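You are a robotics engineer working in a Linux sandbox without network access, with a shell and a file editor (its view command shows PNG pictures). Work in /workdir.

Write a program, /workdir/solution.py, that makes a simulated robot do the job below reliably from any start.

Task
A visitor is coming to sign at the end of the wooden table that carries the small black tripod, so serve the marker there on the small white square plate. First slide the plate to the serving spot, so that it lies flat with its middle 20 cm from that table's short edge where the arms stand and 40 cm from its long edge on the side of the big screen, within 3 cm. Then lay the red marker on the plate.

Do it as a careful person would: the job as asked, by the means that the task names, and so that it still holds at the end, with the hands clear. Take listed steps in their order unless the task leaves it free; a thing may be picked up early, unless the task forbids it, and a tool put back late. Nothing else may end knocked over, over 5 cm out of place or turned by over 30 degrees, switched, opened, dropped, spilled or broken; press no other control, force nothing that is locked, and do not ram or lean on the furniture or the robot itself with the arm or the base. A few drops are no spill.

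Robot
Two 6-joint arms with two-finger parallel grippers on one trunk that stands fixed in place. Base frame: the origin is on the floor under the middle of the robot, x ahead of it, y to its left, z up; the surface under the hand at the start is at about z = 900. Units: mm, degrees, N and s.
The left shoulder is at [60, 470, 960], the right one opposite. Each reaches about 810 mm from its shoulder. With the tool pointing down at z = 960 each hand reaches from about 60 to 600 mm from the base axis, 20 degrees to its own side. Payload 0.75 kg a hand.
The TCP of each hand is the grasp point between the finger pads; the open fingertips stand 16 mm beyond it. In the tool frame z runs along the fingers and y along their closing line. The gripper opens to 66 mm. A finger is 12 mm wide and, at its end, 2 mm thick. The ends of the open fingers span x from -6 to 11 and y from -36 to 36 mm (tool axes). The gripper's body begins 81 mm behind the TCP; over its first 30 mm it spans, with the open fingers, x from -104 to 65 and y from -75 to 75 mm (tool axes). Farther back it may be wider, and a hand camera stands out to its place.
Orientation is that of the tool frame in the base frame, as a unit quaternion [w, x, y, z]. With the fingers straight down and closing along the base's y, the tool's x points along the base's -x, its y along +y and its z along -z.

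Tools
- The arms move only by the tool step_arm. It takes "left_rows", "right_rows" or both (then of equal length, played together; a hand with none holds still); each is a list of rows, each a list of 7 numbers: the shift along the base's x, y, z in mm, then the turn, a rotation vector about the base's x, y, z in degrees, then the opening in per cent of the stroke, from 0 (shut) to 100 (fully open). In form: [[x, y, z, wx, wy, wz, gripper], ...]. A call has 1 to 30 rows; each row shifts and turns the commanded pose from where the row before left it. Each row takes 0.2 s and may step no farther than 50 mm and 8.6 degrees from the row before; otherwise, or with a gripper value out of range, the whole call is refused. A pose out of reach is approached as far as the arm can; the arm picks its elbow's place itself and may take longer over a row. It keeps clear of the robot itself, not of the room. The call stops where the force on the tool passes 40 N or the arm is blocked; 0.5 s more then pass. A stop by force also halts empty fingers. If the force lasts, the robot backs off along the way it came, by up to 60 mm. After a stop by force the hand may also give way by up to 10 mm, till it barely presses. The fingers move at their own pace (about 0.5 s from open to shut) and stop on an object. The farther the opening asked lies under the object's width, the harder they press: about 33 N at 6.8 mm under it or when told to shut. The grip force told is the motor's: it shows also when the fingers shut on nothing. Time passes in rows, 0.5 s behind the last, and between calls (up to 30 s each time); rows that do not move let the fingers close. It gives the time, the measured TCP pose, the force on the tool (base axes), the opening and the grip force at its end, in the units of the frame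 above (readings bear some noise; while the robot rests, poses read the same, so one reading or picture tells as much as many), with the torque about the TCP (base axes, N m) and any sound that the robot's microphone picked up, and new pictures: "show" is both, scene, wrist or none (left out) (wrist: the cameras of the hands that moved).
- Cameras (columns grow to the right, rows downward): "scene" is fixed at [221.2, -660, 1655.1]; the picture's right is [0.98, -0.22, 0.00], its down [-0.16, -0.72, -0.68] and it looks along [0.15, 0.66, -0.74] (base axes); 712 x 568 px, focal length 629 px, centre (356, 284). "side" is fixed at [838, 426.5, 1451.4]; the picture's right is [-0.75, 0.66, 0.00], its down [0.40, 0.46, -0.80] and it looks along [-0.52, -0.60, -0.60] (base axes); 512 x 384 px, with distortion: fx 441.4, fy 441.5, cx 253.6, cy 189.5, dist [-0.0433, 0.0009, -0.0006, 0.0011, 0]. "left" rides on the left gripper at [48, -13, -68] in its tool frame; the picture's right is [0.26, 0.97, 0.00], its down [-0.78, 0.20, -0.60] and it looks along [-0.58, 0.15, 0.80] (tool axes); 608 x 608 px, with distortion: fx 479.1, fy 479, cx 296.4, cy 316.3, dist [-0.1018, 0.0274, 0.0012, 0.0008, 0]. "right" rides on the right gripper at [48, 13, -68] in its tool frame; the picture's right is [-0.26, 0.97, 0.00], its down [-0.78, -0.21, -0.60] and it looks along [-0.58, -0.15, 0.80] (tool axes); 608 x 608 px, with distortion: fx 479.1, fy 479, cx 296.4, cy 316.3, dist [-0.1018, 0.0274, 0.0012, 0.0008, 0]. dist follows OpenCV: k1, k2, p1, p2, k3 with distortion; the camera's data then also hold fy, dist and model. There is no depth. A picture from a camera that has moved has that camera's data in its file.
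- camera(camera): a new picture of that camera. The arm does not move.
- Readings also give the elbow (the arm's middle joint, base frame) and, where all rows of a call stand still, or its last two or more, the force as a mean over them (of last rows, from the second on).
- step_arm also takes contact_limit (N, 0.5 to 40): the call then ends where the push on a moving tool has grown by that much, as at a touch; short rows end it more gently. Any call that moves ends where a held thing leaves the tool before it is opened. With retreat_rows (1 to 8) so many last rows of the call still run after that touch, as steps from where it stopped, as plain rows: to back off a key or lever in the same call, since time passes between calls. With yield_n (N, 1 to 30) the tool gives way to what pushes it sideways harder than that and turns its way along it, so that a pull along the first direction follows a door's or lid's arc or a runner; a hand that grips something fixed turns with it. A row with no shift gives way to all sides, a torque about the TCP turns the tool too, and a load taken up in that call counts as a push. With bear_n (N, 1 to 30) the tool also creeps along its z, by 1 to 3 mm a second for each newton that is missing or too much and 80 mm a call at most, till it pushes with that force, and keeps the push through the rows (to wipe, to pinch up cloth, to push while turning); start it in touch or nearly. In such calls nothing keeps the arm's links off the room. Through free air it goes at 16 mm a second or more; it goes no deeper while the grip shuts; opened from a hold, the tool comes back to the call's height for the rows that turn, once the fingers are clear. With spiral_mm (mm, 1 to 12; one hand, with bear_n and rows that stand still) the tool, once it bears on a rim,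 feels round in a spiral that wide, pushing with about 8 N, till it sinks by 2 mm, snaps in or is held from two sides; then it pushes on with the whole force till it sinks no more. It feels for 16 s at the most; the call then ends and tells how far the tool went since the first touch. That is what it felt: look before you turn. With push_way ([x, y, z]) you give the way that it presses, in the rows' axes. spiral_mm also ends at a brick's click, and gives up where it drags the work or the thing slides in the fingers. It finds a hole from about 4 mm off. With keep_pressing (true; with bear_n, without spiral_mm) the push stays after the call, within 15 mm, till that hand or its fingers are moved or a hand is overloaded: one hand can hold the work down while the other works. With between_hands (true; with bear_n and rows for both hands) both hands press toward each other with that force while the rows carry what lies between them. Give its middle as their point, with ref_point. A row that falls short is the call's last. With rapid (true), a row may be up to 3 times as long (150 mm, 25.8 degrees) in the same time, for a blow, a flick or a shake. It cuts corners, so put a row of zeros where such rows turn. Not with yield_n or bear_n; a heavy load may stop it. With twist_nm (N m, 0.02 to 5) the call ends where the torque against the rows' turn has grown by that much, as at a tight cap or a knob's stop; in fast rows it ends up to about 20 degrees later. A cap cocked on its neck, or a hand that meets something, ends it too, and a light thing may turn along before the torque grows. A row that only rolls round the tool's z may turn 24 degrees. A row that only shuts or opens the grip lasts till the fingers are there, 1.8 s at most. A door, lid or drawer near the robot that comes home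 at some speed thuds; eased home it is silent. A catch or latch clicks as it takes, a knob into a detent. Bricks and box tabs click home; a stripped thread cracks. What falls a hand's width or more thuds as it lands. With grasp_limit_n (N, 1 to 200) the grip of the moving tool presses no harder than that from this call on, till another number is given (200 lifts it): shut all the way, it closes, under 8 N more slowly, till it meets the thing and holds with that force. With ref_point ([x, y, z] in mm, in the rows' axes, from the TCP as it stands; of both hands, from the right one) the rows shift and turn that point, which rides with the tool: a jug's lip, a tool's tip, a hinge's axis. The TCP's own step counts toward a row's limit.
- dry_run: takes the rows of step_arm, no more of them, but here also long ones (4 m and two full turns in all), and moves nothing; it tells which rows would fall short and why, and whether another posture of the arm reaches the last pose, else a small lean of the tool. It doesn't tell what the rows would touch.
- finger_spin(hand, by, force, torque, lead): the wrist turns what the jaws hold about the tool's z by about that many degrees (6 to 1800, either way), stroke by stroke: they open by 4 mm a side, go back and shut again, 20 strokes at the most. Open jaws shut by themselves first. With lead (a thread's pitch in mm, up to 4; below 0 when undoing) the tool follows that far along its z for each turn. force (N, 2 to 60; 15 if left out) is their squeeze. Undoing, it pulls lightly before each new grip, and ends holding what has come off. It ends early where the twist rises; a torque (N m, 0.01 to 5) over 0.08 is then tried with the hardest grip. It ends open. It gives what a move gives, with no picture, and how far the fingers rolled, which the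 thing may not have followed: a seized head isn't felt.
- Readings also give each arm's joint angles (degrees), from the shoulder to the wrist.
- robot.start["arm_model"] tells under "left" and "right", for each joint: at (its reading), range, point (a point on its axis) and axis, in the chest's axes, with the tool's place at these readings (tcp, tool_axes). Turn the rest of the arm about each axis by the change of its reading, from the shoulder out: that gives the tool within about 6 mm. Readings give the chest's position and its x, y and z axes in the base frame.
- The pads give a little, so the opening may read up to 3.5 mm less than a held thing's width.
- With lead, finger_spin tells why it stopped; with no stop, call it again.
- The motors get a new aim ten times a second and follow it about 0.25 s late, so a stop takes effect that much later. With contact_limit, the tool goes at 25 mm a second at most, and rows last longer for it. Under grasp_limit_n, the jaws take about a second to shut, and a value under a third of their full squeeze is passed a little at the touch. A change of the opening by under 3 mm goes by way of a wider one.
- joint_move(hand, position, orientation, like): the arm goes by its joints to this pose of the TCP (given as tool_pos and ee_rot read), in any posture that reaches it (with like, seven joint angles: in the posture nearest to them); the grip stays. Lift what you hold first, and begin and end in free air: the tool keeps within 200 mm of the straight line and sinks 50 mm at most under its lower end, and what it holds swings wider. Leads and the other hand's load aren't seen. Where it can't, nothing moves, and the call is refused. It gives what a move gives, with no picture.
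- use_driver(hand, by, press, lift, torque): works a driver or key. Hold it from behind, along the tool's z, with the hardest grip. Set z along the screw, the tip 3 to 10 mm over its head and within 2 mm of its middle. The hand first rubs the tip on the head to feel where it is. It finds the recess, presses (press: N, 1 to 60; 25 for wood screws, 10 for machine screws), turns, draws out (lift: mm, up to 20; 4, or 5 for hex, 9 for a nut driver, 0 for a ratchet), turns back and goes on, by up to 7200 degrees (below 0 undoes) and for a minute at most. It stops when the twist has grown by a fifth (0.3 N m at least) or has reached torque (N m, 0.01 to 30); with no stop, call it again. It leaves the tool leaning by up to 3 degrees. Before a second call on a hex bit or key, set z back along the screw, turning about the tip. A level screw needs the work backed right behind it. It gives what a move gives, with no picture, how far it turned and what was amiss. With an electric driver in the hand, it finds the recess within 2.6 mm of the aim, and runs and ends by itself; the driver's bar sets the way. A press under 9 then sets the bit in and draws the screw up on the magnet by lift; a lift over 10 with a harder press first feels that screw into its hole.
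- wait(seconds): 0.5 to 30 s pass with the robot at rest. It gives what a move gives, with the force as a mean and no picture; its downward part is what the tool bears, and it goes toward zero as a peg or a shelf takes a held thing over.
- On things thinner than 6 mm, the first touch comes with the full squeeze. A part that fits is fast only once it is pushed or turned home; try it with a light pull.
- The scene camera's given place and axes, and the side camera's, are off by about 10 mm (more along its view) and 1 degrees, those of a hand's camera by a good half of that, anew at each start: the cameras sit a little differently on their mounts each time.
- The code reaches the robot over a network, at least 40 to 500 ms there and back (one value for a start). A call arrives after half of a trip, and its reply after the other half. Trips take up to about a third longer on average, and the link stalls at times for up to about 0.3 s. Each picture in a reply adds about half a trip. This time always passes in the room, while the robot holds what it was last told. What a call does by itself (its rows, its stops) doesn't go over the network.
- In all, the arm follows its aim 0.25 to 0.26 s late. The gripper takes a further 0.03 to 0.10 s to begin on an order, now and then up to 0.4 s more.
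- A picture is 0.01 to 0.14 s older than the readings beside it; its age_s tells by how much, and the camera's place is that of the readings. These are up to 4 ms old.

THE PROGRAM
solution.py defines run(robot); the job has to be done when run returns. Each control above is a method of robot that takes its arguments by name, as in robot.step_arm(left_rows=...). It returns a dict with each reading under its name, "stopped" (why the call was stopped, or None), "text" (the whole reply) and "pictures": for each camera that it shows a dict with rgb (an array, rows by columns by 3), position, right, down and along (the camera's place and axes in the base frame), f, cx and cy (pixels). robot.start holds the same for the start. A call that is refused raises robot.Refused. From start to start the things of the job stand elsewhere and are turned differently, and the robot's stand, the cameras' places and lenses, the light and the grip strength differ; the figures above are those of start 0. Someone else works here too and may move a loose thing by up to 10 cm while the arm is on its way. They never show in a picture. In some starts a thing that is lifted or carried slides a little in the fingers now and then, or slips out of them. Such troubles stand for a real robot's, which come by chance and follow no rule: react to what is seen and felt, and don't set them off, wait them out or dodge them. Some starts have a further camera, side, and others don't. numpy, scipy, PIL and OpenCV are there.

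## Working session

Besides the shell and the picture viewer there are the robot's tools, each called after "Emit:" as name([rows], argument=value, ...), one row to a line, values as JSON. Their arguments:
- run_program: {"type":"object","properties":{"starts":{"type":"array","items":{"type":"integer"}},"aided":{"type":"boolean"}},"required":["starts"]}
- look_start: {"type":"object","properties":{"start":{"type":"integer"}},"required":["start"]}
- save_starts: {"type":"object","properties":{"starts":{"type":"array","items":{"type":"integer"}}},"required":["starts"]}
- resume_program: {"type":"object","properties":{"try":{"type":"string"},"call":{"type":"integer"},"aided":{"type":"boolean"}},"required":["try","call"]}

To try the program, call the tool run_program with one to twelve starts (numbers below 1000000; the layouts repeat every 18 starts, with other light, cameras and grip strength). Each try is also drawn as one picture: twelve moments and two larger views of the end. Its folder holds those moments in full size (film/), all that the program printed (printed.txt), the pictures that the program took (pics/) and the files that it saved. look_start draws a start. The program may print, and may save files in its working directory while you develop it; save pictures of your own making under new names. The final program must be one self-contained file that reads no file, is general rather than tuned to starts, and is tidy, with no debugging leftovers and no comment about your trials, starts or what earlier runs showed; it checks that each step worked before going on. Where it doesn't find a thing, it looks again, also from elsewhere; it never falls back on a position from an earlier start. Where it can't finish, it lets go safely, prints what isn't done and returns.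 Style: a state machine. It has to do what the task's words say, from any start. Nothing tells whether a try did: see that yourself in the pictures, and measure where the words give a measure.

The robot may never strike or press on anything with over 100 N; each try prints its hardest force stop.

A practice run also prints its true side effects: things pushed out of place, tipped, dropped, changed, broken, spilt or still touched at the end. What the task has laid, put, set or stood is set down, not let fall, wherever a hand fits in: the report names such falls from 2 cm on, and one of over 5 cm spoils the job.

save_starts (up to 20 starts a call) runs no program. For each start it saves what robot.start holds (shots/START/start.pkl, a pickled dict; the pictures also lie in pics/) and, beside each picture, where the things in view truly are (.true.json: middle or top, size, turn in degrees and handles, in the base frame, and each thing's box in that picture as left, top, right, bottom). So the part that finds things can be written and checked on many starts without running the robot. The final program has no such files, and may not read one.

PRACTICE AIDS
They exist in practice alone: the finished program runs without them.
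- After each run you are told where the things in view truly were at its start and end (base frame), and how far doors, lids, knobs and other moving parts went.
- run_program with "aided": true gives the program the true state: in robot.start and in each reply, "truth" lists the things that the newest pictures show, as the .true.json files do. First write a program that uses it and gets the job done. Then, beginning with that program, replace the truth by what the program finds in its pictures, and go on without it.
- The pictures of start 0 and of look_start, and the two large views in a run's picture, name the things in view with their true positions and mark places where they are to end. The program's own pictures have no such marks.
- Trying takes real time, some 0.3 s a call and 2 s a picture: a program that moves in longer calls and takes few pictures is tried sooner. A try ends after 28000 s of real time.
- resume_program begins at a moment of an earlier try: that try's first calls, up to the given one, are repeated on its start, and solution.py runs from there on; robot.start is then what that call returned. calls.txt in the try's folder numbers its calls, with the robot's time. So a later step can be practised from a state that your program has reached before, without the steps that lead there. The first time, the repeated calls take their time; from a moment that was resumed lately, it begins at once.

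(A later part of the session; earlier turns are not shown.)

Emit:
run_program(starts=[139,135,130,120,29,113,142,143,144,145], aided=true)

```text
start 139: the program ran to its end; ended at 119 s after 80 calls; force stops 0; side effects: none; picture: runs/026_start139/film.png
truly, at the start (base frame, mm): coaster with transfer middle [492.0, -172.0, 903.0], turned 149.0 degrees; maple table top top [450.0, -160.0, 900.0], turned -90.0 degrees; red marker middle [656.0, 180.0, 907.0], turned -74.0 degrees; depth camera middle [454.0, 187.0, 919.0], turned -74.0 degrees; marker cap middle [598.0, 163.0, 907.0], turned -74.0 degrees; table tripod second leg middle [667.0, -211.0, 940.0], turned to -0.0 degrees (shut 0.0, open 48.0); delivery slip middle [472.0, 472.0, 900.0], its own corners [[429.0, 573.0, 900.0], [455.0, 364.0, 901.0], [515.0, 371.0, 901.0], [489.0, 580.0, 900.0]], 100% lying open; keypad ent key middle [654.0, 286.0, 921.0], slid to -0.0 (shut 0.0, open 4.0); keypad point key middle [655.0, 305.0, 921.0], slid to -0.0 (shut 0.0, open 4.0); keypad zero key middle [655.0, 334.0, 921.0], slid to -0.0 (shut 0.0, open 4.0); keypad tab key middle [678.0, 285.0, 921.0], slid to -0.0 (shut 0.0, open 4.0); keypad three key middle [678.0, 304.0, 921.0], slid to -0.0 (shut 0.0, open 4.0); table tripod middle [727.0, -175.0, 1007.0], turned -90.0 degrees; keypad two key middle [679.0, 323.0, 921.0], slid to -0.0 (shut 0.0, open 4.0); right key middle [656.0, 368.0, 921.0], slid to -0.0 (shut 0.0, open 4.0); keypad sum key middle [701.0, 285.0, 921.0], slid to -0.0 (shut 0.0, open 4.0)
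truly, at the end (base frame, mm): coaster with transfer middle [497.0, -3.0, 903.0], turned 149.0 degrees; maple table top top [450.0, -160.0, 900.0], turned -90.0 degrees; red marker middle [502.0, -21.0, 913.0], turned -151.0 degrees; depth camera middle [454.0, 187.0, 919.0], turned -74.0 degrees; delivery slip middle [472.0, 472.0, 900.0], its own corners [[429.0, 573.0, 900.0], [455.0, 364.0, 901.0], [515.0, 371.0, 901.0], [489.0, 580.0, 900.0]], 100% lying open; marker cap middle [473.0, 32.0, 913.0], turned -151.0 degrees; keypad ent key middle [654.0, 286.0, 921.0], slid to -0.0 (shut 0.0, open 4.0); keypad point key middle [655.0, 305.0, 921.0], slid to -0.0 (shut 0.0, open 4.0); wireless keyboard middle [543.0, 520.0, 907.0], turned -87.0 degrees; keypad zero key middle [655.0, 334.0, 921.0], slid to -0.0 (shut 0.0, open 4.0); right key middle [656.0, 368.0, 921.0], slid to -0.0 (shut 0.0, open 4.0); table tripod second leg middle [667.0, -211.0, 940.0], turned to -0.0 degrees (shut 0.0, open 48.0); down key middle [657.0, 387.0, 921.0], slid to -0.0 (shut 0.0, open 4.0); keypad tab key middle [678.0, 285.0, 921.0], slid to -0.0 (shut 0.0, open 4.0); keypad three key middle [678.0, 304.0, 921.0], slid to -0.0 (shut 0.0, open 4.0); left key middle [657.0, 406.0, 921.0], slid to -0.0 (shut 0.0, open 4.0)
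truly, parts that move: table tripod second leg turns from 0 (shut) to 48 (open) degrees: -0 at the start, -0 to -0 on the way, -0 at the end; keypad ent key slides from 0 (shut) to 4 (open) mm: -0 at the start, -0 to -0 on the way, -0 at the end; keypad point key slides from 0 (shut) to 4 (open) mm: -0 at the start, -0 to -0 on the way, -0 at the end; keypad zero key slides from 0 (shut) to 4 (open) mm: -0 at the start, -0 to -0 on the way, -0 at the end; keypad tab key slides from 0 (shut) to 4 (open) mm: -0 at the start, -0 to -0 on the way, -0 at the end; keypad three key slides from 0 (shut) to 4 (open) mm: -0 at the start, -0 to -0 on the way, -0 at the end; keypad two key slides from 0 (shut) to 4 (open) mm: -0 at the start, -0 to -0 on the way, -0 at the end; right key slides from 0 (shut) to 4 (open) mm: -0 at the start, -0 to -0 on the way, -0 at the end
Done: the plate lies 4 mm from the spot, the marker 11 mm from its middle.

start 135: the program ran to its end; ended at 152 s after 82 calls; force stops 0; side effects: none; picture: runs/026_start135/film.png
truly, at the start (base frame, mm): coaster with transfer middle [476.0, -147.0, 903.0], turned -49.0 degrees; maple table top top [450.0, -160.0, 900.0], turned -90.0 degrees; red marker middle [656.0, 180.0, 907.0], turned -74.0 degrees; depth camera middle [454.0, 187.0, 919.0], turned -74.0 degrees; marker cap middle [598.0, 163.0, 907.0], turned -74.0 degrees; delivery slip middle [472.0, 472.0, 900.0], its own corners [[430.0, 572.0, 900.0], [455.0, 364.0, 901.0], [515.0, 371.0, 901.0], [489.0, 580.0, 900.0]], 100% lying open; keypad ent key middle [654.0, 286.0, 921.0], slid to -0.0 (shut 0.0, open 4.0); keypad point key middle [655.0, 305.0, 921.0], slid to -0.0 (shut 0.0, open 4.0); keypad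 zero key middle [655.0, 333.0, 921.0], slid to -0.0 (shut 0.0, open 4.0); keypad tab key middle [678.0, 285.0, 921.0], slid to -0.0 (shut 0.0, open 4.0); keypad three key middle [678.0, 304.0, 921.0], slid to -0.0 (shut 0.0, open 4.0); right key middle [656.0, 368.0, 921.0], slid to -0.0 (shut 0.0, open 4.0); keypad two key middle [679.0, 323.0, 921.0], slid to -0.0 (shut 0.0, open 4.0)
truly, at the end (base frame, mm): coaster with transfer middle [498.0, -6.0, 903.0], turned -49.0 degrees; maple table top top [450.0, -160.0, 900.0], turned -90.0 degrees; red marker middle [512.0, -20.0, 913.0], turned -122.0 degrees; depth camera middle [454.0, 187.0, 919.0], turned -74.0 degrees; delivery slip middle [472.0, 472.0, 900.0], its own corners [[430.0, 572.0, 900.0], [455.0, 364.0, 901.0], [515.0, 371.0, 901.0], [489.0, 580.0, 900.0]], 100% lying open; marker cap middle [461.0, 12.0, 913.0], turned -122.0 degrees; keypad ent key middle [654.0, 286.0, 921.0], slid to -0.0 (shut 0.0, open 4.0); keypad point key middle [655.0, 305.0, 921.0], slid to -0.0 (shut 0.0, open 4.0); wireless keyboard middle [543.0, 520.0, 907.0], turned -87.0 degrees; keypad zero key middle [655.0, 333.0, 921.0], slid to -0.0 (shut 0.0, open 4.0); right key middle [656.0, 368.0, 921.0], slid to -0.0 (shut 0.0, open 4.0); down key middle [657.0, 387.0, 921.0], slid to -0.0 (shut 0.0, open 4.0); keypad tab key middle [678.0, 285.0, 921.0], slid to -0.0 (shut 0.0, open 4.0); keypad three key middle [678.0, 304.0, 921.0], slid to -0.0 (shut 0.0, open 4.0); left key middle [657.0, 406.0, 921.0], slid to -0.0 (shut 0.0, open 4.0); keypad two key middle [679.0, 323.0, 921.0], slid to -0.0 (shut 0.0, open 4.0)
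truly, parts that move: keypad ent key slides from 0 (shut) to 4 (open) mm: -0 at the start, -0 to -0 on the way, -0 at the end; keypad point key slides from 0 (shut) to 4 (open) mm: -0 at the start, -0 to -0 on the way, -0 at the end; keypad zero key slides from 0 (shut) to 4 (open) mm: -0 at the start, -0 to -0 on the way, -0 at the end; keypad tab key slides from 0 (shut) to 4 (open) mm: -0 at the start, -0 to -0 on the way, -0 at the end; keypad three key slides from 0 (shut) to 4 (open) mm: -0 at the start, -0 to -0 on the way, -0 at the end; right key slides from 0 (shut) to 4 (open) mm: -0 at the start, -0 to -0 on the way, -0 at the end; keypad two key slides from 0 (shut) to 4 (open) mm: -0 at the start, -0 to -0 on the way, -0 at the end; table tripod second leg turns from 0 (shut) to 48 (open) degrees: -0 at the start, -0 to -0 on the way, -0 at the end
Done: the plate lies 6 mm from the spot, the marker 10 mm from its middle.

start 130: the program ran to its end; ended at 118 s after 77 calls; force stops 0; side effects: none; picture: runs/026_start130/film.png
truly, at the start (base frame, mm): coaster with transfer middle [330.0, -175.0, 903.0], turned 73.0 degrees; maple table top top [400.0, -210.0, 900.0], turned -90.0 degrees; red marker middle [606.0, 130.0, 907.0], turned -74.0 degrees; depth camera middle [404.0, 137.0, 919.0], turned -74.0 degrees; marker cap middle [548.0, 113.0, 907.0], turned -74.0 degrees; keypad ent key middle [604.0, 236.0, 921.0], slid to -0.0 (shut 0.0, open 4.0); keypad point key middle [605.0, 255.0, 921.0], slid to -0.0 (shut 0.0, open 4.0); table tripod second leg middle [617.0, -261.0, 940.0], turned to -0.0 degrees (shut 0.0, open 48.0); delivery slip middle [422.0, 422.0, 900.0], its own corners [[379.0, 523.0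, 900.0], [405.0, 314.0, 901.0], [465.0, 321.0, 901.0], [439.0, 530.0, 900.0]], 100% lying open; keypad tab key middle [628.0, 235.0, 921.0], slid to -0.0 (shut 0.0, open 4.0); keypad zero key middle [605.0, 284.0, 921.0], slid to -0.0 (shut 0.0, open 4.0); keypad three key middle [628.0, 254.0, 921.0], slid to -0.0 (shut 0.0, open 4.0); keypad two key middle [629.0, 273.0, 921.0], slid to -0.0 (shut 0.0, open 4.0); table tripod first leg middle [669.0, -156.0, 940.0], turned to -0.0 degrees (shut 0.0, open 48.0); table tripod middle [677.0, -225.0, 1007.0], turned -90.0 degrees; keypad sum key middle [651.0, 235.0, 921.0], slid to -0.0 (shut 0.0, open 4.0)
truly, at the end (base frame, mm): coaster with transfer middle [451.0, -46.0, 903.0], turned 73.0 degrees; maple table top top [400.0, -210.0, 900.0], turned -90.0 degrees; red marker middle [457.0, -51.0, 913.0], turned -142.0 degrees; depth camera middle [404.0, 137.0, 919.0], turned -74.0 degrees; delivery slip middle [422.0, 422.0, 900.0], its own corners [[379.0, 523.0, 900.0], [405.0, 314.0, 901.0], [465.0, 321.0, 901.0], [439.0, 530.0, 900.0]], 100% lying open; wireless keyboard middle [493.0, 470.0, 907.0], turned -87.0 degrees; keypad zero key middle [605.0, 284.0, 921.0], slid to -0.0 (shut 0.0, open 4.0); keypad point key middle [605.0, 255.0, 921.0], slid to -0.0 (shut 0.0, open 4.0); table tripod second leg middle [617.0, -261.0, 940.0], turned to -0.0 degrees (shut 0.0, open 48.0); keypad ent key middle [604.0, 236.0, 921.0], slid to -0.0 (shut 0.0, open 4.0); right key middle [606.0, 318.0, 921.0], slid to -0.0 (shut 0.0, open 4.0); down key middle [607.0, 337.0, 921.0], slid to -0.0 (shut 0.0, open 4.0); left key middle [607.0, 356.0, 921.0], slid to -0.0 (shut 0.0, open 4.0); marker cap middle [419.0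, -4.0, 913.0], turned -142.0 degrees; right ctrl key middle [608.0, 387.0, 921.0], slid to -0.0 (shut 0.0, open 4.0); keypad two key middle [629.0, 273.0, 921.0], slid to -0.0 (shut 0.0, open 4.0)
truly, parts that move: keypad ent key slides from 0 (shut) to 4 (open) mm: -0 at the start, -0 to -0 on the way, -0 at the end; keypad point key slides from 0 (shut) to 4 (open) mm: -0 at the start, -0 to -0 on the way, -0 at the end; table tripod second leg turns from 0 (shut) to 48 (open) degrees: -0 at the start, -0 to -0 on the way, -0 at the end; keypad tab key slides from 0 (shut) to 4 (open) mm: -0 at the start, -0 to -0 on the way, -0 at the end; keypad zero key slides from 0 (shut) to 4 (open) mm: -0 at the start, -0 to -0 on the way, -0 at the end; keypad three key slides from 0 (shut) to 4 (open) mm: -0 at the start, -0 to -0 on the way, -0 at the end; keypad two key slides from 0 (shut) to 4 (open) mm: -0 at the start, -0 to -0 on the way, -0 at the end; table tripod first leg turns from 0 (shut) to 48 (open) degrees: -0 at the start, -0 to -0 on the way, -0 at the end
Done: the plate lies 2 mm from the spot, the marker 2 mm from its middle.

start 120: the program ran to its end; ended at 148 s after 84 calls; force stops 0; side effects: none; picture: runs/026_start120/film.png
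truly, at the start (base frame, mm): coaster with transfer middle [514.0, -124.0, 903.0], turned 128.0 degrees; maple table top top [400.0, -210.0, 900.0], turned -90.0 degrees; red marker middle [606.0, 130.0, 907.0], turned -74.0 degrees; depth camera middle [404.0, 137.0, 919.0], turned -74.0 degrees; marker cap middle [548.0, 113.0, 907.0], turned -74.0 degrees; keypad ent key middle [604.0, 236.0, 921.0], slid to -0.0 (shut 0.0, open 4.0); delivery slip middle [422.0, 422.0, 900.0], its own corners [[379.0, 523.0, 900.0], [405.0, 314.0, 901.0], [465.0, 321.0, 901.0], [439.0, 530.0, 900.0]], 100% lying open; keypad point key middle [605.0, 255.0, 921.0], slid to -0.0 (shut 0.0, open 4.0); keypad zero key middle [605.0, 284.0, 921.0], slid to -0.0 (shut 0.0, open 4.0); keypad tab key middle [628.0, 235.0, 921.0], slid to -0.0 (shut 0.0, open 4.0); keypad three key middle [628.0, 254.0, 921.0], slid to -0.0 (shut 0.0, open 4.0); right key middle [606.0, 318.0, 921.0], slid to -0.0 (shut 0.0, open 4.0); keypad two key middle [629.0, 273.0, 921.0], slid to -0.0 (shut 0.0, open 4.0); keypad one key middle [629.0, 292.0, 921.0], slid to -0.0 (shut 0.0, open 4.0); down key middle [607.0, 337.0, 921.0], slid to -0.0 (shut 0.0, open 4.0); keypad sum key middle [651.0, 235.0, 921.0], slid to -0.0 (shut 0.0, open 4.0)
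truly, at the end (base frame, mm): coaster with transfer middle [451.0, -49.0, 903.0], turned 130.0 degrees; maple table top top [400.0, -210.0, 900.0], turned -90.0 degrees; red marker middle [440.0, -57.0, 913.0], turned -164.0 degrees; depth camera middle [404.0, 137.0, 919.0], turned -74.0 degrees; delivery slip middle [422.0, 422.0, 900.0], its own corners [[379.0, 523.0, 900.0], [405.0, 314.0, 901.0], [465.0, 321.0, 901.0], [439.0, 530.0, 900.0]], 100% lying open; wireless keyboard middle [493.0, 470.0, 907.0], turned -87.0 degrees; keypad zero key middle [605.0, 284.0, 921.0], slid to -0.0 (shut 0.0, open 4.0); keypad point key middle [605.0, 255.0, 921.0], slid to -0.0 (shut 0.0, open 4.0); right key middle [606.0, 318.0, 921.0], slid to -0.0 (shut 0.0, open 4.0); keypad ent key middle [604.0, 236.0, 921.0], slid to -0.0 (shut 0.0, open 4.0); down key middle [607.0, 337.0, 921.0], slid to -0.0 (shut 0.0, open 4.0); left key middle [607.0, 356.0, 921.0], slid to -0.0 (shut 0.0, open 4.0); table tripod second leg middle [617.0, -261.0, 940.0], turned to -0.0 degrees (shut 0.0, open 48.0); right ctrl key middle [608.0, 387.0, 921.0], slid to -0.0 (shut 0.0, open 4.0); keypad two key middle [629.0, 273.0, 921.0], slid to -0.0 (shut 0.0, open 4.0); keypad one key middle [629.0, 292.0, 921.0], slid to -0.0 (shut 0.0, open 4.0)
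truly, parts that move: keypad ent key slides from 0 (shut) to 4 (open) mm: -0 at the start, -0 to -0 on the way, -0 at the end; keypad point key slides from 0 (shut) to 4 (open) mm: -0 at the start, -0 to -0 on the way, -0 at the end; keypad zero key slides from 0 (shut) to 4 (open) mm: -0 at the start, -0 to -0 on the way, -0 at the end; keypad tab key slides from 0 (shut) to 4 (open) mm: -0 at the start, -0 to -0 on the way, -0 at the end; keypad three key slides from 0 (shut) to 4 (open) mm: -0 at the start, -0 to -0 on the way, -0 at the end; right key slides from 0 (shut) to 4 (open) mm: -0 at the start, -0 to -0 on the way, -0 at the end; keypad two key slides from 0 (shut) to 4 (open) mm: -0 at the start, -0 to -0 on the way, -0 at the end; keypad one key slides from 0 (shut) to 4 (open) mm: -0 at the start, -0 to -0 on the way, -0 at the end
Done: the plate lies 2 mm from the spot, the marker 15 mm from its middle.

start 29: the program ran to its end; ended at 173 s after 100 calls; force stops 0; side effects: none; picture: runs/026_start29/film.png
truly, at the start (base frame, mm): coaster with transfer middle [515.0, -254.0, 903.0], turned -38.0 degrees; maple table top top [500.0, -210.0, 900.0], turned -90.0 degrees; red marker middle [706.0, 130.0, 907.0], turned -74.0 degrees; depth camera middle [504.0, 137.0, 919.0], turned -74.0 degrees; marker cap middle [648.0, 113.0, 907.0], turned -74.0 degrees
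truly, at the end (base frame, mm): coaster with transfer middle [543.0, -48.0, 903.0], turned -40.0 degrees; maple table top top [500.0, -210.0, 900.0], turned -90.0 degrees; red marker middle [555.0, -58.0, 913.0], turned -137.0 degrees; depth camera middle [504.0, 137.0, 919.0], turned -74.0 degrees; delivery slip middle [522.0, 422.0, 900.0], its own corners [[479.0, 523.0, 900.0], [505.0, 314.0, 901.0], [565.0, 321.0, 901.0], [539.0, 530.0, 900.0]], 100% lying open; wireless keyboard middle [593.0, 470.0, 907.0], turned -87.0 degrees; marker cap middle [514.0, -14.0, 913.0], turned -137.0 degrees; keypad zero key middle [705.0, 284.0, 921.0], slid to -0.0 (shut 0.0, open 4.0); keypad point key middle [705.0, 255.0, 921.0], slid to -0.0 (shut 0.0, open 4.0); keypad ent key middle [704.0, 236.0, 921.0], slid to -0.0 (shut 0.0, open 4.0); right key middle [706.0, 318.0, 921.0], slid to -0.0 (shut 0.0, open 4.0); down key middle [707.0, 337.0, 921.0], slid to -0.0 (shut 0.0, open 4.0); table tripod second leg middle [717.0, -261.0, 940.0], turned to -0.0 degrees (shut 0.0, open 48.0); left key middle [707.0, 356.0, 921.0], slid to -0.0 (shut 0.0, open 4.0); right ctrl key middle [708.0, 387.0, 921.0], slid to -0.0 (shut 0.0, open 4.0); keypad two key middle [729.0, 273.0, 921.0], slid to -0.0 (shut 0.0, open 4.0)
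truly, parts that move: table tripod second leg turns from 0 (shut) to 48 (open) degrees: -0 at the start, -0 to -0 on the way, -0 at the end; keypad zero key slides from 0 (shut) to 4 (open) mm: -0 at the start, -0 to -0 on the way, -0 at the end; keypad point key slides from 0 (shut) to 4 (open) mm: -0 at the start, -0 to -0 on the way, -0 at the end; keypad ent key slides from 0 (shut) to 4 (open) mm: -0 at the start, -0 to -0 on the way, -0 at the end; right key slides from 0 (shut) to 4 (open) mm: -0 at the start, -0 to -0 on the way, -0 at the end; down key slides from 0 (shut) to 4 (open) mm: -0 at the start, -0 to -0 on the way, -0 at the end; left key slides from 0 (shut) to 4 (open) mm: -0 at the start, -0 to -0 on the way, -0 at the end; right ctrl key slides from 0 (shut) to 4 (open) mm: -0 at the start, -0 to -0 on the way, -0 at the end
Done: the plate lies 8 mm from the spot, the marker 7 mm from its middle.

start 113: the program ran to its end; ended at 299 s after 156 calls; force stops 0; side effects: none; picture: runs/026_start113/film.png
truly, at the start (base frame, mm): coaster with transfer middle [508.0, -206.0, 903.0], turned -28.0 degrees; maple table top top [400.0, -210.0, 900.0], turned -90.0 degrees; red marker middle [606.0, 130.0, 907.0], turned -74.0 degrees; depth camera middle [404.0, 137.0, 919.0], turned -74.0 degrees; marker cap middle [548.0, 113.0, 907.0], turned -74.0 degrees; keypad ent key middle [604.0, 236.0, 921.0], slid to -0.0 (shut 0.0, open 4.0); keypad point key middle [605.0, 255.0, 921.0], slid to -0.0 (shut 0.0, open 4.0); keypad tab key middle [628.0, 235.0, 921.0], slid to -0.0 (shut 0.0, open 4.0); delivery slip middle [422.0, 422.0, 900.0], its own corners [[379.0, 523.0, 900.0], [405.0, 314.0, 901.0], [465.0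, 321.0, 901.0], [439.0, 530.0, 900.0]], 100% lying open; keypad zero key middle [605.0, 284.0, 921.0], slid to -0.0 (shut 0.0, open 4.0); keypad three key middle [628.0, 254.0, 921.0], slid to -0.0 (shut 0.0, open 4.0); keypad two key middle [629.0, 273.0, 921.0], slid to -0.0 (shut 0.0, open 4.0); keypad sum key middle [651.0, 235.0, 921.0], slid to -0.0 (shut 0.0, open 4.0); right key middle [606.0, 318.0, 921.0], slid to -0.0 (shut 0.0, open 4.0); keypad one key middle [629.0, 292.0, 921.0], slid to -0.0 (shut 0.0, open 4.0); keypad six key middle [652.0, 254.0, 921.0], slid to -0.0 (shut 0.0, open 4.0)
truly, at the end (base frame, mm): coaster with transfer middle [448.0, -52.0, 903.0], turned -20.0 degrees; maple table top top [400.0, -210.0, 900.0], turned -90.0 degrees; red marker middle [463.0, -58.0, 913.0], turned -143.0 degrees; depth camera middle [404.0, 137.0, 919.0], turned -74.0 degrees; delivery slip middle [422.0, 422.0, 900.0], its own corners [[379.0, 523.0, 900.0], [405.0, 314.0, 901.0], [465.0, 321.0, 901.0], [439.0, 530.0, 900.0]], 100% lying open; wireless keyboard middle [493.0, 470.0, 907.0], turned -87.0 degrees; keypad zero key middle [605.0, 284.0, 921.0], slid to -0.0 (shut 0.0, open 4.0); keypad point key middle [605.0, 255.0, 921.0], slid to -0.0 (shut 0.0, open 4.0); keypad ent key middle [604.0, 236.0, 921.0], slid to -0.0 (shut 0.0, open 4.0); right key middle [606.0, 318.0, 921.0], slid to -0.0 (shut 0.0, open 4.0); table tripod second leg middle [617.0, -261.0, 940.0], turned to -0.0 degrees (shut 0.0, open 48.0); down key middle [607.0, 337.0, 921.0], slid to -0.0 (shut 0.0, open 4.0); marker cap middle [426.0, -9.0, 913.0], turned -143.0 degrees; right ctrl key middle [608.0, 387.0, 921.0], slid to -0.0 (shut 0.0, open 4.0); keypad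 two key middle [629.0, 273.0, 921.0], slid to -0.0 (shut 0.0, open 4.0); keypad one key middle [629.0, 292.0, 921.0], slid to -0.0 (shut 0.0, open 4.0)
truly, parts that move: keypad ent key slides from 0 (shut) to 4 (open) mm: -0 at the start, -0 to -0 on the way, -0 at the end; keypad point key slides from 0 (shut) to 4 (open) mm: -0 at the start, -0 to -0 on the way, -0 at the end; keypad tab key slides from 0 (shut) to 4 (open) mm: -0 at the start, -0 to -0 on the way, -0 at the end; keypad zero key slides from 0 (shut) to 4 (open) mm: -0 at the start, -0 to -0 on the way, -0 at the end; keypad three key slides from 0 (shut) to 4 (open) mm: -0 at the start, -0 to -0 on the way, -0 at the end; keypad two key slides from 0 (shut) to 4 (open) mm: -0 at the start, -0 to -0 on the way, -0 at the end; keypad sum key slides from 0 (shut) to 4 (open) mm: -0 at the start, -0 to -0 on the way, -0 at the end; right key slides from 0 (shut) to 4 (open) mm: -0 at the start, -0 to -0 on the way, -0 at the end
Done: the plate lies 5 mm from the spot, the marker 9 mm from its middle.

start 142: the program ran to its end; ended at 141 s after 82 calls; force stops 0; side effects: none; picture: runs/026_start142/film.png
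truly, at the start (base frame, mm): coaster with transfer middle [524.0, -119.0, 903.0], turned 108.0 degrees; maple table top top [400.0, -110.0, 900.0], turned -90.0 degrees; red marker middle [606.0, 230.0, 907.0], turned -74.0 degrees; depth camera middle [404.0, 237.0, 919.0], turned -74.0 degrees; marker cap middle [548.0, 213.0, 907.0], turned -74.0 degrees
truly, at the end (base frame, mm): coaster with transfer middle [451.0, 51.0, 903.0], turned 108.0 degrees; maple table top top [400.0, -110.0, 900.0], turned -90.0 degrees; red marker middle [456.0, 49.0, 913.0], turned -123.0 degrees; depth camera middle [404.0, 237.0, 919.0], turned -74.0 degrees; marker cap middle [405.0, 82.0, 913.0], turned -123.0 degrees; delivery slip middle [422.0, 522.0, 900.0], its own corners [[380.0, 622.0, 900.0], [405.0, 414.0, 901.0], [465.0, 421.0, 901.0], [439.0, 630.0, 900.0]], 100% lying open; keypad ent key middle [604.0, 336.0, 921.0], slid to -0.0 (shut 0.0, open 4.0); keypad point key middle [605.0, 355.0, 921.0], slid to -0.0 (shut 0.0, open 4.0); keypad zero key middle [605.0, 383.0, 921.0], slid to -0.0 (shut 0.0, open 4.0); keypad tab key middle [628.0, 335.0, 921.0], slid to -0.0 (shut 0.0, open 4.0); keypad three key middle [628.0, 354.0, 921.0], slid to -0.0 (shut 0.0, open 4.0); right key middle [606.0, 418.0, 921.0], slid to -0.0 (shut 0.0, open 4.0); table tripod second leg middle [617.0, -161.0, 940.0], turned to -0.0 degrees (shut 0.0, open 48.0); keypad two key middle [629.0, 373.0, 921.0], slid to -0.0 (shut 0.0, open 4.0); down key middle [607.0, 437.0, 921.0], slid to -0.0 (shut 0.0, open 4.0); keypad one key middle [629.0, 392.0, 921.0], slid to -0.0 (shut 0.0, open 4.0)
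truly, parts that move: table tripod second leg turns from 0 (shut) to 48 (open) degrees: -0 at the start, -0 to -0 on the way, -0 at the end; table tripod first leg turns from 0 (shut) to 48 (open) degrees: -0 at the start, -0 to -0 on the way, -0 at the end; table tripod third leg turns from 0 (shut) to 48 (open) degrees: -0 at the start, -0 to -0 on the way, -0 at the end; keypad ent key slides from 0 (shut) to 4 (open) mm: -0 at the start, -0 to -0 on the way, -0 at the end; keypad point key slides from 0 (shut) to 4 (open) mm: -0 at the start, -0 to -0 on the way, -0 at the end; keypad zero key slides from 0 (shut) to 4 (open) mm: -0 at the start, -0 to -0 on the way, -0 at the end; keypad tab key slides from 0 (shut) to 4 (open) mm: -0 at the start, -0 to -0 on the way, -0 at the end; keypad three key slides from 0 (shut) to 4 (open) mm: -0 at the start, -0 to -0 on the way, -0 at the end
Done: the plate lies 4 mm from the spot, the marker 7 mm from its middle.

start 143: the program ran to its end; ended at 151 s after 79 calls; force stops 0; side effects: none; picture: runs/026_start143/film.png
truly, at the start (base frame, mm): coaster with transfer middle [409.0, -236.0, 903.0], turned -93.0 degrees; maple table top top [400.0, -110.0, 900.0], turned -90.0 degrees; red marker middle [606.0, 230.0, 907.0], turned -74.0 degrees; depth camera middle [404.0, 237.0, 919.0], turned -74.0 degrees; marker cap middle [548.0, 213.0, 907.0], turned -74.0 degrees; keypad ent key middle [604.0, 336.0, 921.0], slid to -0.0 (shut 0.0, open 4.0); keypad point key middle [605.0, 355.0, 921.0], slid to -0.0 (shut 0.0, open 4.0); keypad tab key middle [628.0, 335.0, 921.0], slid to -0.0 (shut 0.0, open 4.0); keypad zero key middle [605.0, 383.0, 921.0], slid to -0.0 (shut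 0.0, open 4.0); keypad three key middle [628.0, 354.0, 921.0], slid to -0.0 (shut 0.0, open 4.0); keypad two key middle [629.0, 373.0, 921.0], slid to -0.0 (shut 0.0, open 4.0); delivery slip middle [422.0, 522.0, 900.0], its own corners [[380.0, 622.0, 900.0], [405.0, 414.0, 901.0], [465.0, 421.0, 901.0], [439.0, 630.0, 900.0]], 100% lying open; keypad sum key middle [651.0, 335.0, 921.0], slid to -0.0 (shut 0.0, open 4.0); right key middle [606.0, 418.0, 921.0], slid to -0.0 (shut 0.0, open 4.0); keypad six key middle [652.0, 354.0, 921.0], slid to -0.0 (shut 0.0, open 4.0); keypad one key middle [629.0, 392.0, 921.0], slid to -0.0 (shut 0.0, open 4.0)
truly, at the end (base frame, mm): coaster with transfer middle [448.0, 48.0, 903.0], turned -93.0 degrees; maple table top top [400.0, -110.0, 900.0], turned -90.0 degrees; red marker middle [446.0, 43.0, 913.0], turned -138.0 degrees; depth camera middle [404.0, 237.0, 919.0], turned -74.0 degrees; marker cap middle [406.0, 89.0, 913.0], turned -138.0 degrees; delivery slip middle [422.0, 522.0, 900.0], its own corners [[380.0, 622.0, 900.0], [405.0, 414.0, 901.0], [465.0, 421.0, 901.0], [439.0, 630.0, 900.0]], 100% lying open; keypad ent key middle [604.0, 336.0, 921.0], slid to -0.0 (shut 0.0, open 4.0); keypad point key middle [605.0, 355.0, 921.0], slid to -0.0 (shut 0.0, open 4.0); keypad zero key middle [605.0, 383.0, 921.0], slid to -0.0 (shut 0.0, open 4.0); keypad tab key middle [628.0, 335.0, 921.0], slid to -0.0 (shut 0.0, open 4.0); keypad three key middle [628.0, 354.0, 921.0], slid to -0.0 (shut 0.0, open 4.0); right key middle [606.0, 418.0, 921.0], slid to -0.0 (shut 0.0, open 4.0); table tripod second leg middle [617.0, -161.0, 940.0], turned to -0.0 degrees (shut 0.0, open 48.0); keypad two key middle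 [629.0, 373.0, 921.0], slid to -0.0 (shut 0.0, open 4.0); down key middle [607.0, 437.0, 921.0], slid to -0.0 (shut 0.0, open 4.0); keypad one key middle [629.0, 392.0, 921.0], slid to -0.0 (shut 0.0, open 4.0)
truly, parts that move: keypad ent key slides from 0 (shut) to 4 (open) mm: -0 at the start, -0 to -0 on the way, -0 at the end; keypad point key slides from 0 (shut) to 4 (open) mm: -0 at the start, -0 to -0 on the way, -0 at the end; keypad tab key slides from 0 (shut) to 4 (open) mm: -0 at the start, -0 to -0 on the way, -0 at the end; keypad zero key slides from 0 (shut) to 4 (open) mm: -0 at the start, -0 to -0 on the way, -0 at the end; keypad three key slides from 0 (shut) to 4 (open) mm: -0 at the start, -0 to -0 on the way, -0 at the end; keypad two key slides from 0 (shut) to 4 (open) mm: -0 at the start, -0 to -0 on the way, -0 at the end; keypad sum key slides from 0 (shut) to 4 (open) mm: -0 at the start, -0 to -0 on the way, -0 at the end; right key slides from 0 (shut) to 4 (open) mm: -0 at the start, -0 to -0 on the way, -0 at the end
Done: the plate lies 3 mm from the spot, the marker 7 mm from its middle.

start 144: the program ran to its end; ended at 128 s after 89 calls; force stops 0; side effects: none; picture: runs/026_start144/film.png
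truly, at the start (base frame, mm): coaster with transfer middle [364.0, -144.0, 903.0], turned -34.0 degrees; maple table top top [400.0, -210.0, 900.0], turned -90.0 degrees; red marker middle [606.0, 130.0, 907.0], turned -74.0 degrees; depth camera middle [404.0, 137.0, 919.0], turned -74.0 degrees; table tripod second leg middle [617.0, -261.0, 940.0], turned to -0.0 degrees (shut 0.0, open 48.0); marker cap middle [548.0, 113.0, 907.0], turned -74.0 degrees; table tripod middle [677.0, -225.0, 1007.0], turned -90.0 degrees; table tripod first leg middle [669.0, -156.0, 940.0], turned to -0.0 degrees (shut 0.0, open 48.0); keypad ent key middle [604.0, 236.0, 921.0], slid to -0.0 (shut 0.0, open 4.0); keypad point key middle [605.0, 255.0, 921.0], slid to -0.0 (shut 0.0, open 4.0); delivery slip middle [422.0, 422.0, 900.0], its own corners [[379.0, 523.0, 900.0], [405.0, 314.0, 901.0], [465.0, 321.0, 901.0], [439.0, 530.0, 900.0]], 100% lying open; table tripod third leg middle [741.0, -253.0, 940.0], turned to -0.0 degrees (shut 0.0, open 48.0); keypad tab key middle [628.0, 235.0, 921.0], slid to -0.0 (shut 0.0, open 4.0); keypad zero key middle [605.0, 284.0, 921.0], slid to -0.0 (shut 0.0, open 4.0); keypad three key middle [628.0, 254.0, 921.0], slid to -0.0 (shut 0.0, open 4.0); keypad two key middle [629.0, 273.0, 921.0], slid to -0.0 (shut 0.0, open 4.0)
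truly, at the end (base frame, mm): coaster with transfer middle [452.0, -51.0, 903.0], turned -34.0 degrees; maple table top top [400.0, -210.0, 900.0], turned -90.0 degrees; red marker middle [456.0, -54.0, 913.0], turned -152.0 degrees; depth camera middle [404.0, 137.0, 919.0], turned -74.0 degrees; delivery slip middle [422.0, 422.0, 900.0], its own corners [[379.0, 523.0, 900.0], [405.0, 314.0, 901.0], [465.0, 321.0, 901.0], [439.0, 530.0, 900.0]], 100% lying open; wireless keyboard middle [493.0, 470.0, 907.0], turned -87.0 degrees; keypad zero key middle [605.0, 284.0, 921.0], slid to -0.0 (shut 0.0, open 4.0); keypad point key middle [605.0, 255.0, 921.0], slid to -0.0 (shut 0.0, open 4.0); table tripod second leg middle [617.0, -261.0, 940.0], turned to -0.0 degrees (shut 0.0, open 48.0); keypad ent key middle [604.0, 236.0, 921.0], slid to -0.0 (shut 0.0, open 4.0); right key middle [606.0, 318.0, 921.0], slid to -0.0 (shut 0.0, open 4.0); down key middle [607.0, 337.0, 921.0], slid to -0.0 (shut 0.0, open 4.0); left key middle [607.0, 356.0, 921.0], slid to -0.0 (shut 0.0, open 4.0); right ctrl key middle [608.0, 387.0, 921.0], slid to -0.0 (shut 0.0, open 4.0); keypad two key middle [629.0, 273.0, 921.0], slid to -0.0 (shut 0.0, open 4.0); keypad three key middle [628.0, 254.0, 921.0], slid to -0.0 (shut 0.0, open 4.0)
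truly, parts that move: table tripod second leg turns from 0 (shut) to 48 (open) degrees: -0 at the start, -0 to -0 on the way, -0 at the end; table tripod first leg turns from 0 (shut) to 48 (open) degrees: -0 at the start, -0 to -0 on the way, -0 at the end; keypad ent key slides from 0 (shut) to 4 (open) mm: -0 at the start, -0 to -0 on the way, -0 at the end; keypad point key slides from 0 (shut) to 4 (open) mm: -0 at the start, -0 to -0 on the way, -0 at the end; table tripod third leg turns from 0 (shut) to 48 (open) degrees: -0 at the start, -0 to -0 on the way, -0 at the end; keypad tab key slides from 0 (shut) to 4 (open) mm: -0 at the start, -0 to -0 on the way, -0 at the end; keypad zero key slides from 0 (shut) to 4 (open) mm: -0 at the start, -0 to -0 on the way, -0 at the end; keypad three key slides from 0 (shut) to 4 (open) mm: -0 at the start, -0 to -0 on the way, -0 at the end
Done: the plate lies 4 mm from the spot, the marker 6 mm from its middle.

start 145: the program ran to its end; ended at 196 s after 110 calls; force stops 0; side effects: none; picture: runs/026_start145/film.png
truly, at the start (base frame, mm): coaster with transfer middle [436.0, -250.0, 903.0], turned -10.0 degrees; maple table top top [450.0, -160.0, 900.0], turned -90.0 degrees; red marker middle [656.0, 180.0, 907.0], turned -74.0 degrees; depth camera middle [454.0, 187.0, 919.0], turned -74.0 degrees; marker cap middle [598.0, 163.0, 907.0], turned -74.0 degrees
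truly, at the end (base frame, mm): coaster with transfer middle [501.0, 0.0, 903.0], turned -11.0 degrees; maple table top top [450.0, -160.0, 900.0], turned -90.0 degrees; red marker middle [511.0, -3.0, 913.0], turned -136.0 degrees; depth camera middle [454.0, 187.0, 919.0], turned -74.0 degrees; delivery slip middle [472.0, 472.0, 900.0], its own corners [[430.0, 572.0, 900.0], [455.0, 364.0, 901.0], [515.0, 371.0, 901.0], [489.0, 580.0, 900.0]], 100% lying open; marker cap middle [470.0, 41.0, 913.0], turned -136.0 degrees; keypad ent key middle [654.0, 286.0, 921.0], slid to -0.0 (shut 0.0, open 4.0); keypad point key middle [655.0, 305.0, 921.0], slid to -0.0 (shut 0.0, open 4.0); wireless keyboard middle [543.0, 520.0, 907.0], turned -87.0 degrees; keypad zero key middle [655.0, 333.0, 921.0], slid to -0.0 (shut 0.0, open 4.0); right key middle [656.0, 368.0, 921.0], slid to -0.0 (shut 0.0, open 4.0); down key middle [657.0, 387.0, 921.0], slid to -0.0 (shut 0.0, open 4.0); keypad tab key middle [678.0, 285.0, 921.0], slid to -0.0 (shut 0.0, open 4.0); keypad three key middle [678.0, 304.0, 921.0], slid to -0.0 (shut 0.0, open 4.0); keypad two key middle [679.0, 323.0, 921.0], slid to -0.0 (shut 0.0, open 4.0); keypad one key middle [679.0, 342.0, 921.0], slid to -0.0 (shut 0.0, open 4.0)
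truly, parts that move: keypad ent key slides from 0 (shut) to 4 (open) mm: -0 at the start, -0 to -0 on the way, -0 at the end; keypad point key slides from 0 (shut) to 4 (open) mm: -0 at the start, -0 to -0 on the way, -0 at the end; keypad zero key slides from 0 (shut) to 4 (open) mm: -0 at the start, -0 to -0 on the way, -0 at the end; right key slides from 0 (shut) to 4 (open) mm: -0 at the start, -0 to -0 on the way, -0 at the end; down key slides from 0 (shut) to 4 (open) mm: -0 at the start, -0 to -0 on the way, -0 at the end; keypad tab key slides from 0 (shut) to 4 (open) mm: -0 at the start, -0 to -0 on the way, -0 at the end; keypad three key slides from 0 (shut) to 4 (open) mm: -0 at the start, -0 to -0 on the way, -0 at the end; left key slides from 0 (shut) to 4 (open) mm: -0 at the start, -0 to -0 on the way, -0 at the end
Done: the plate lies 3 mm from the spot, the marker 7 mm from its middle.
```

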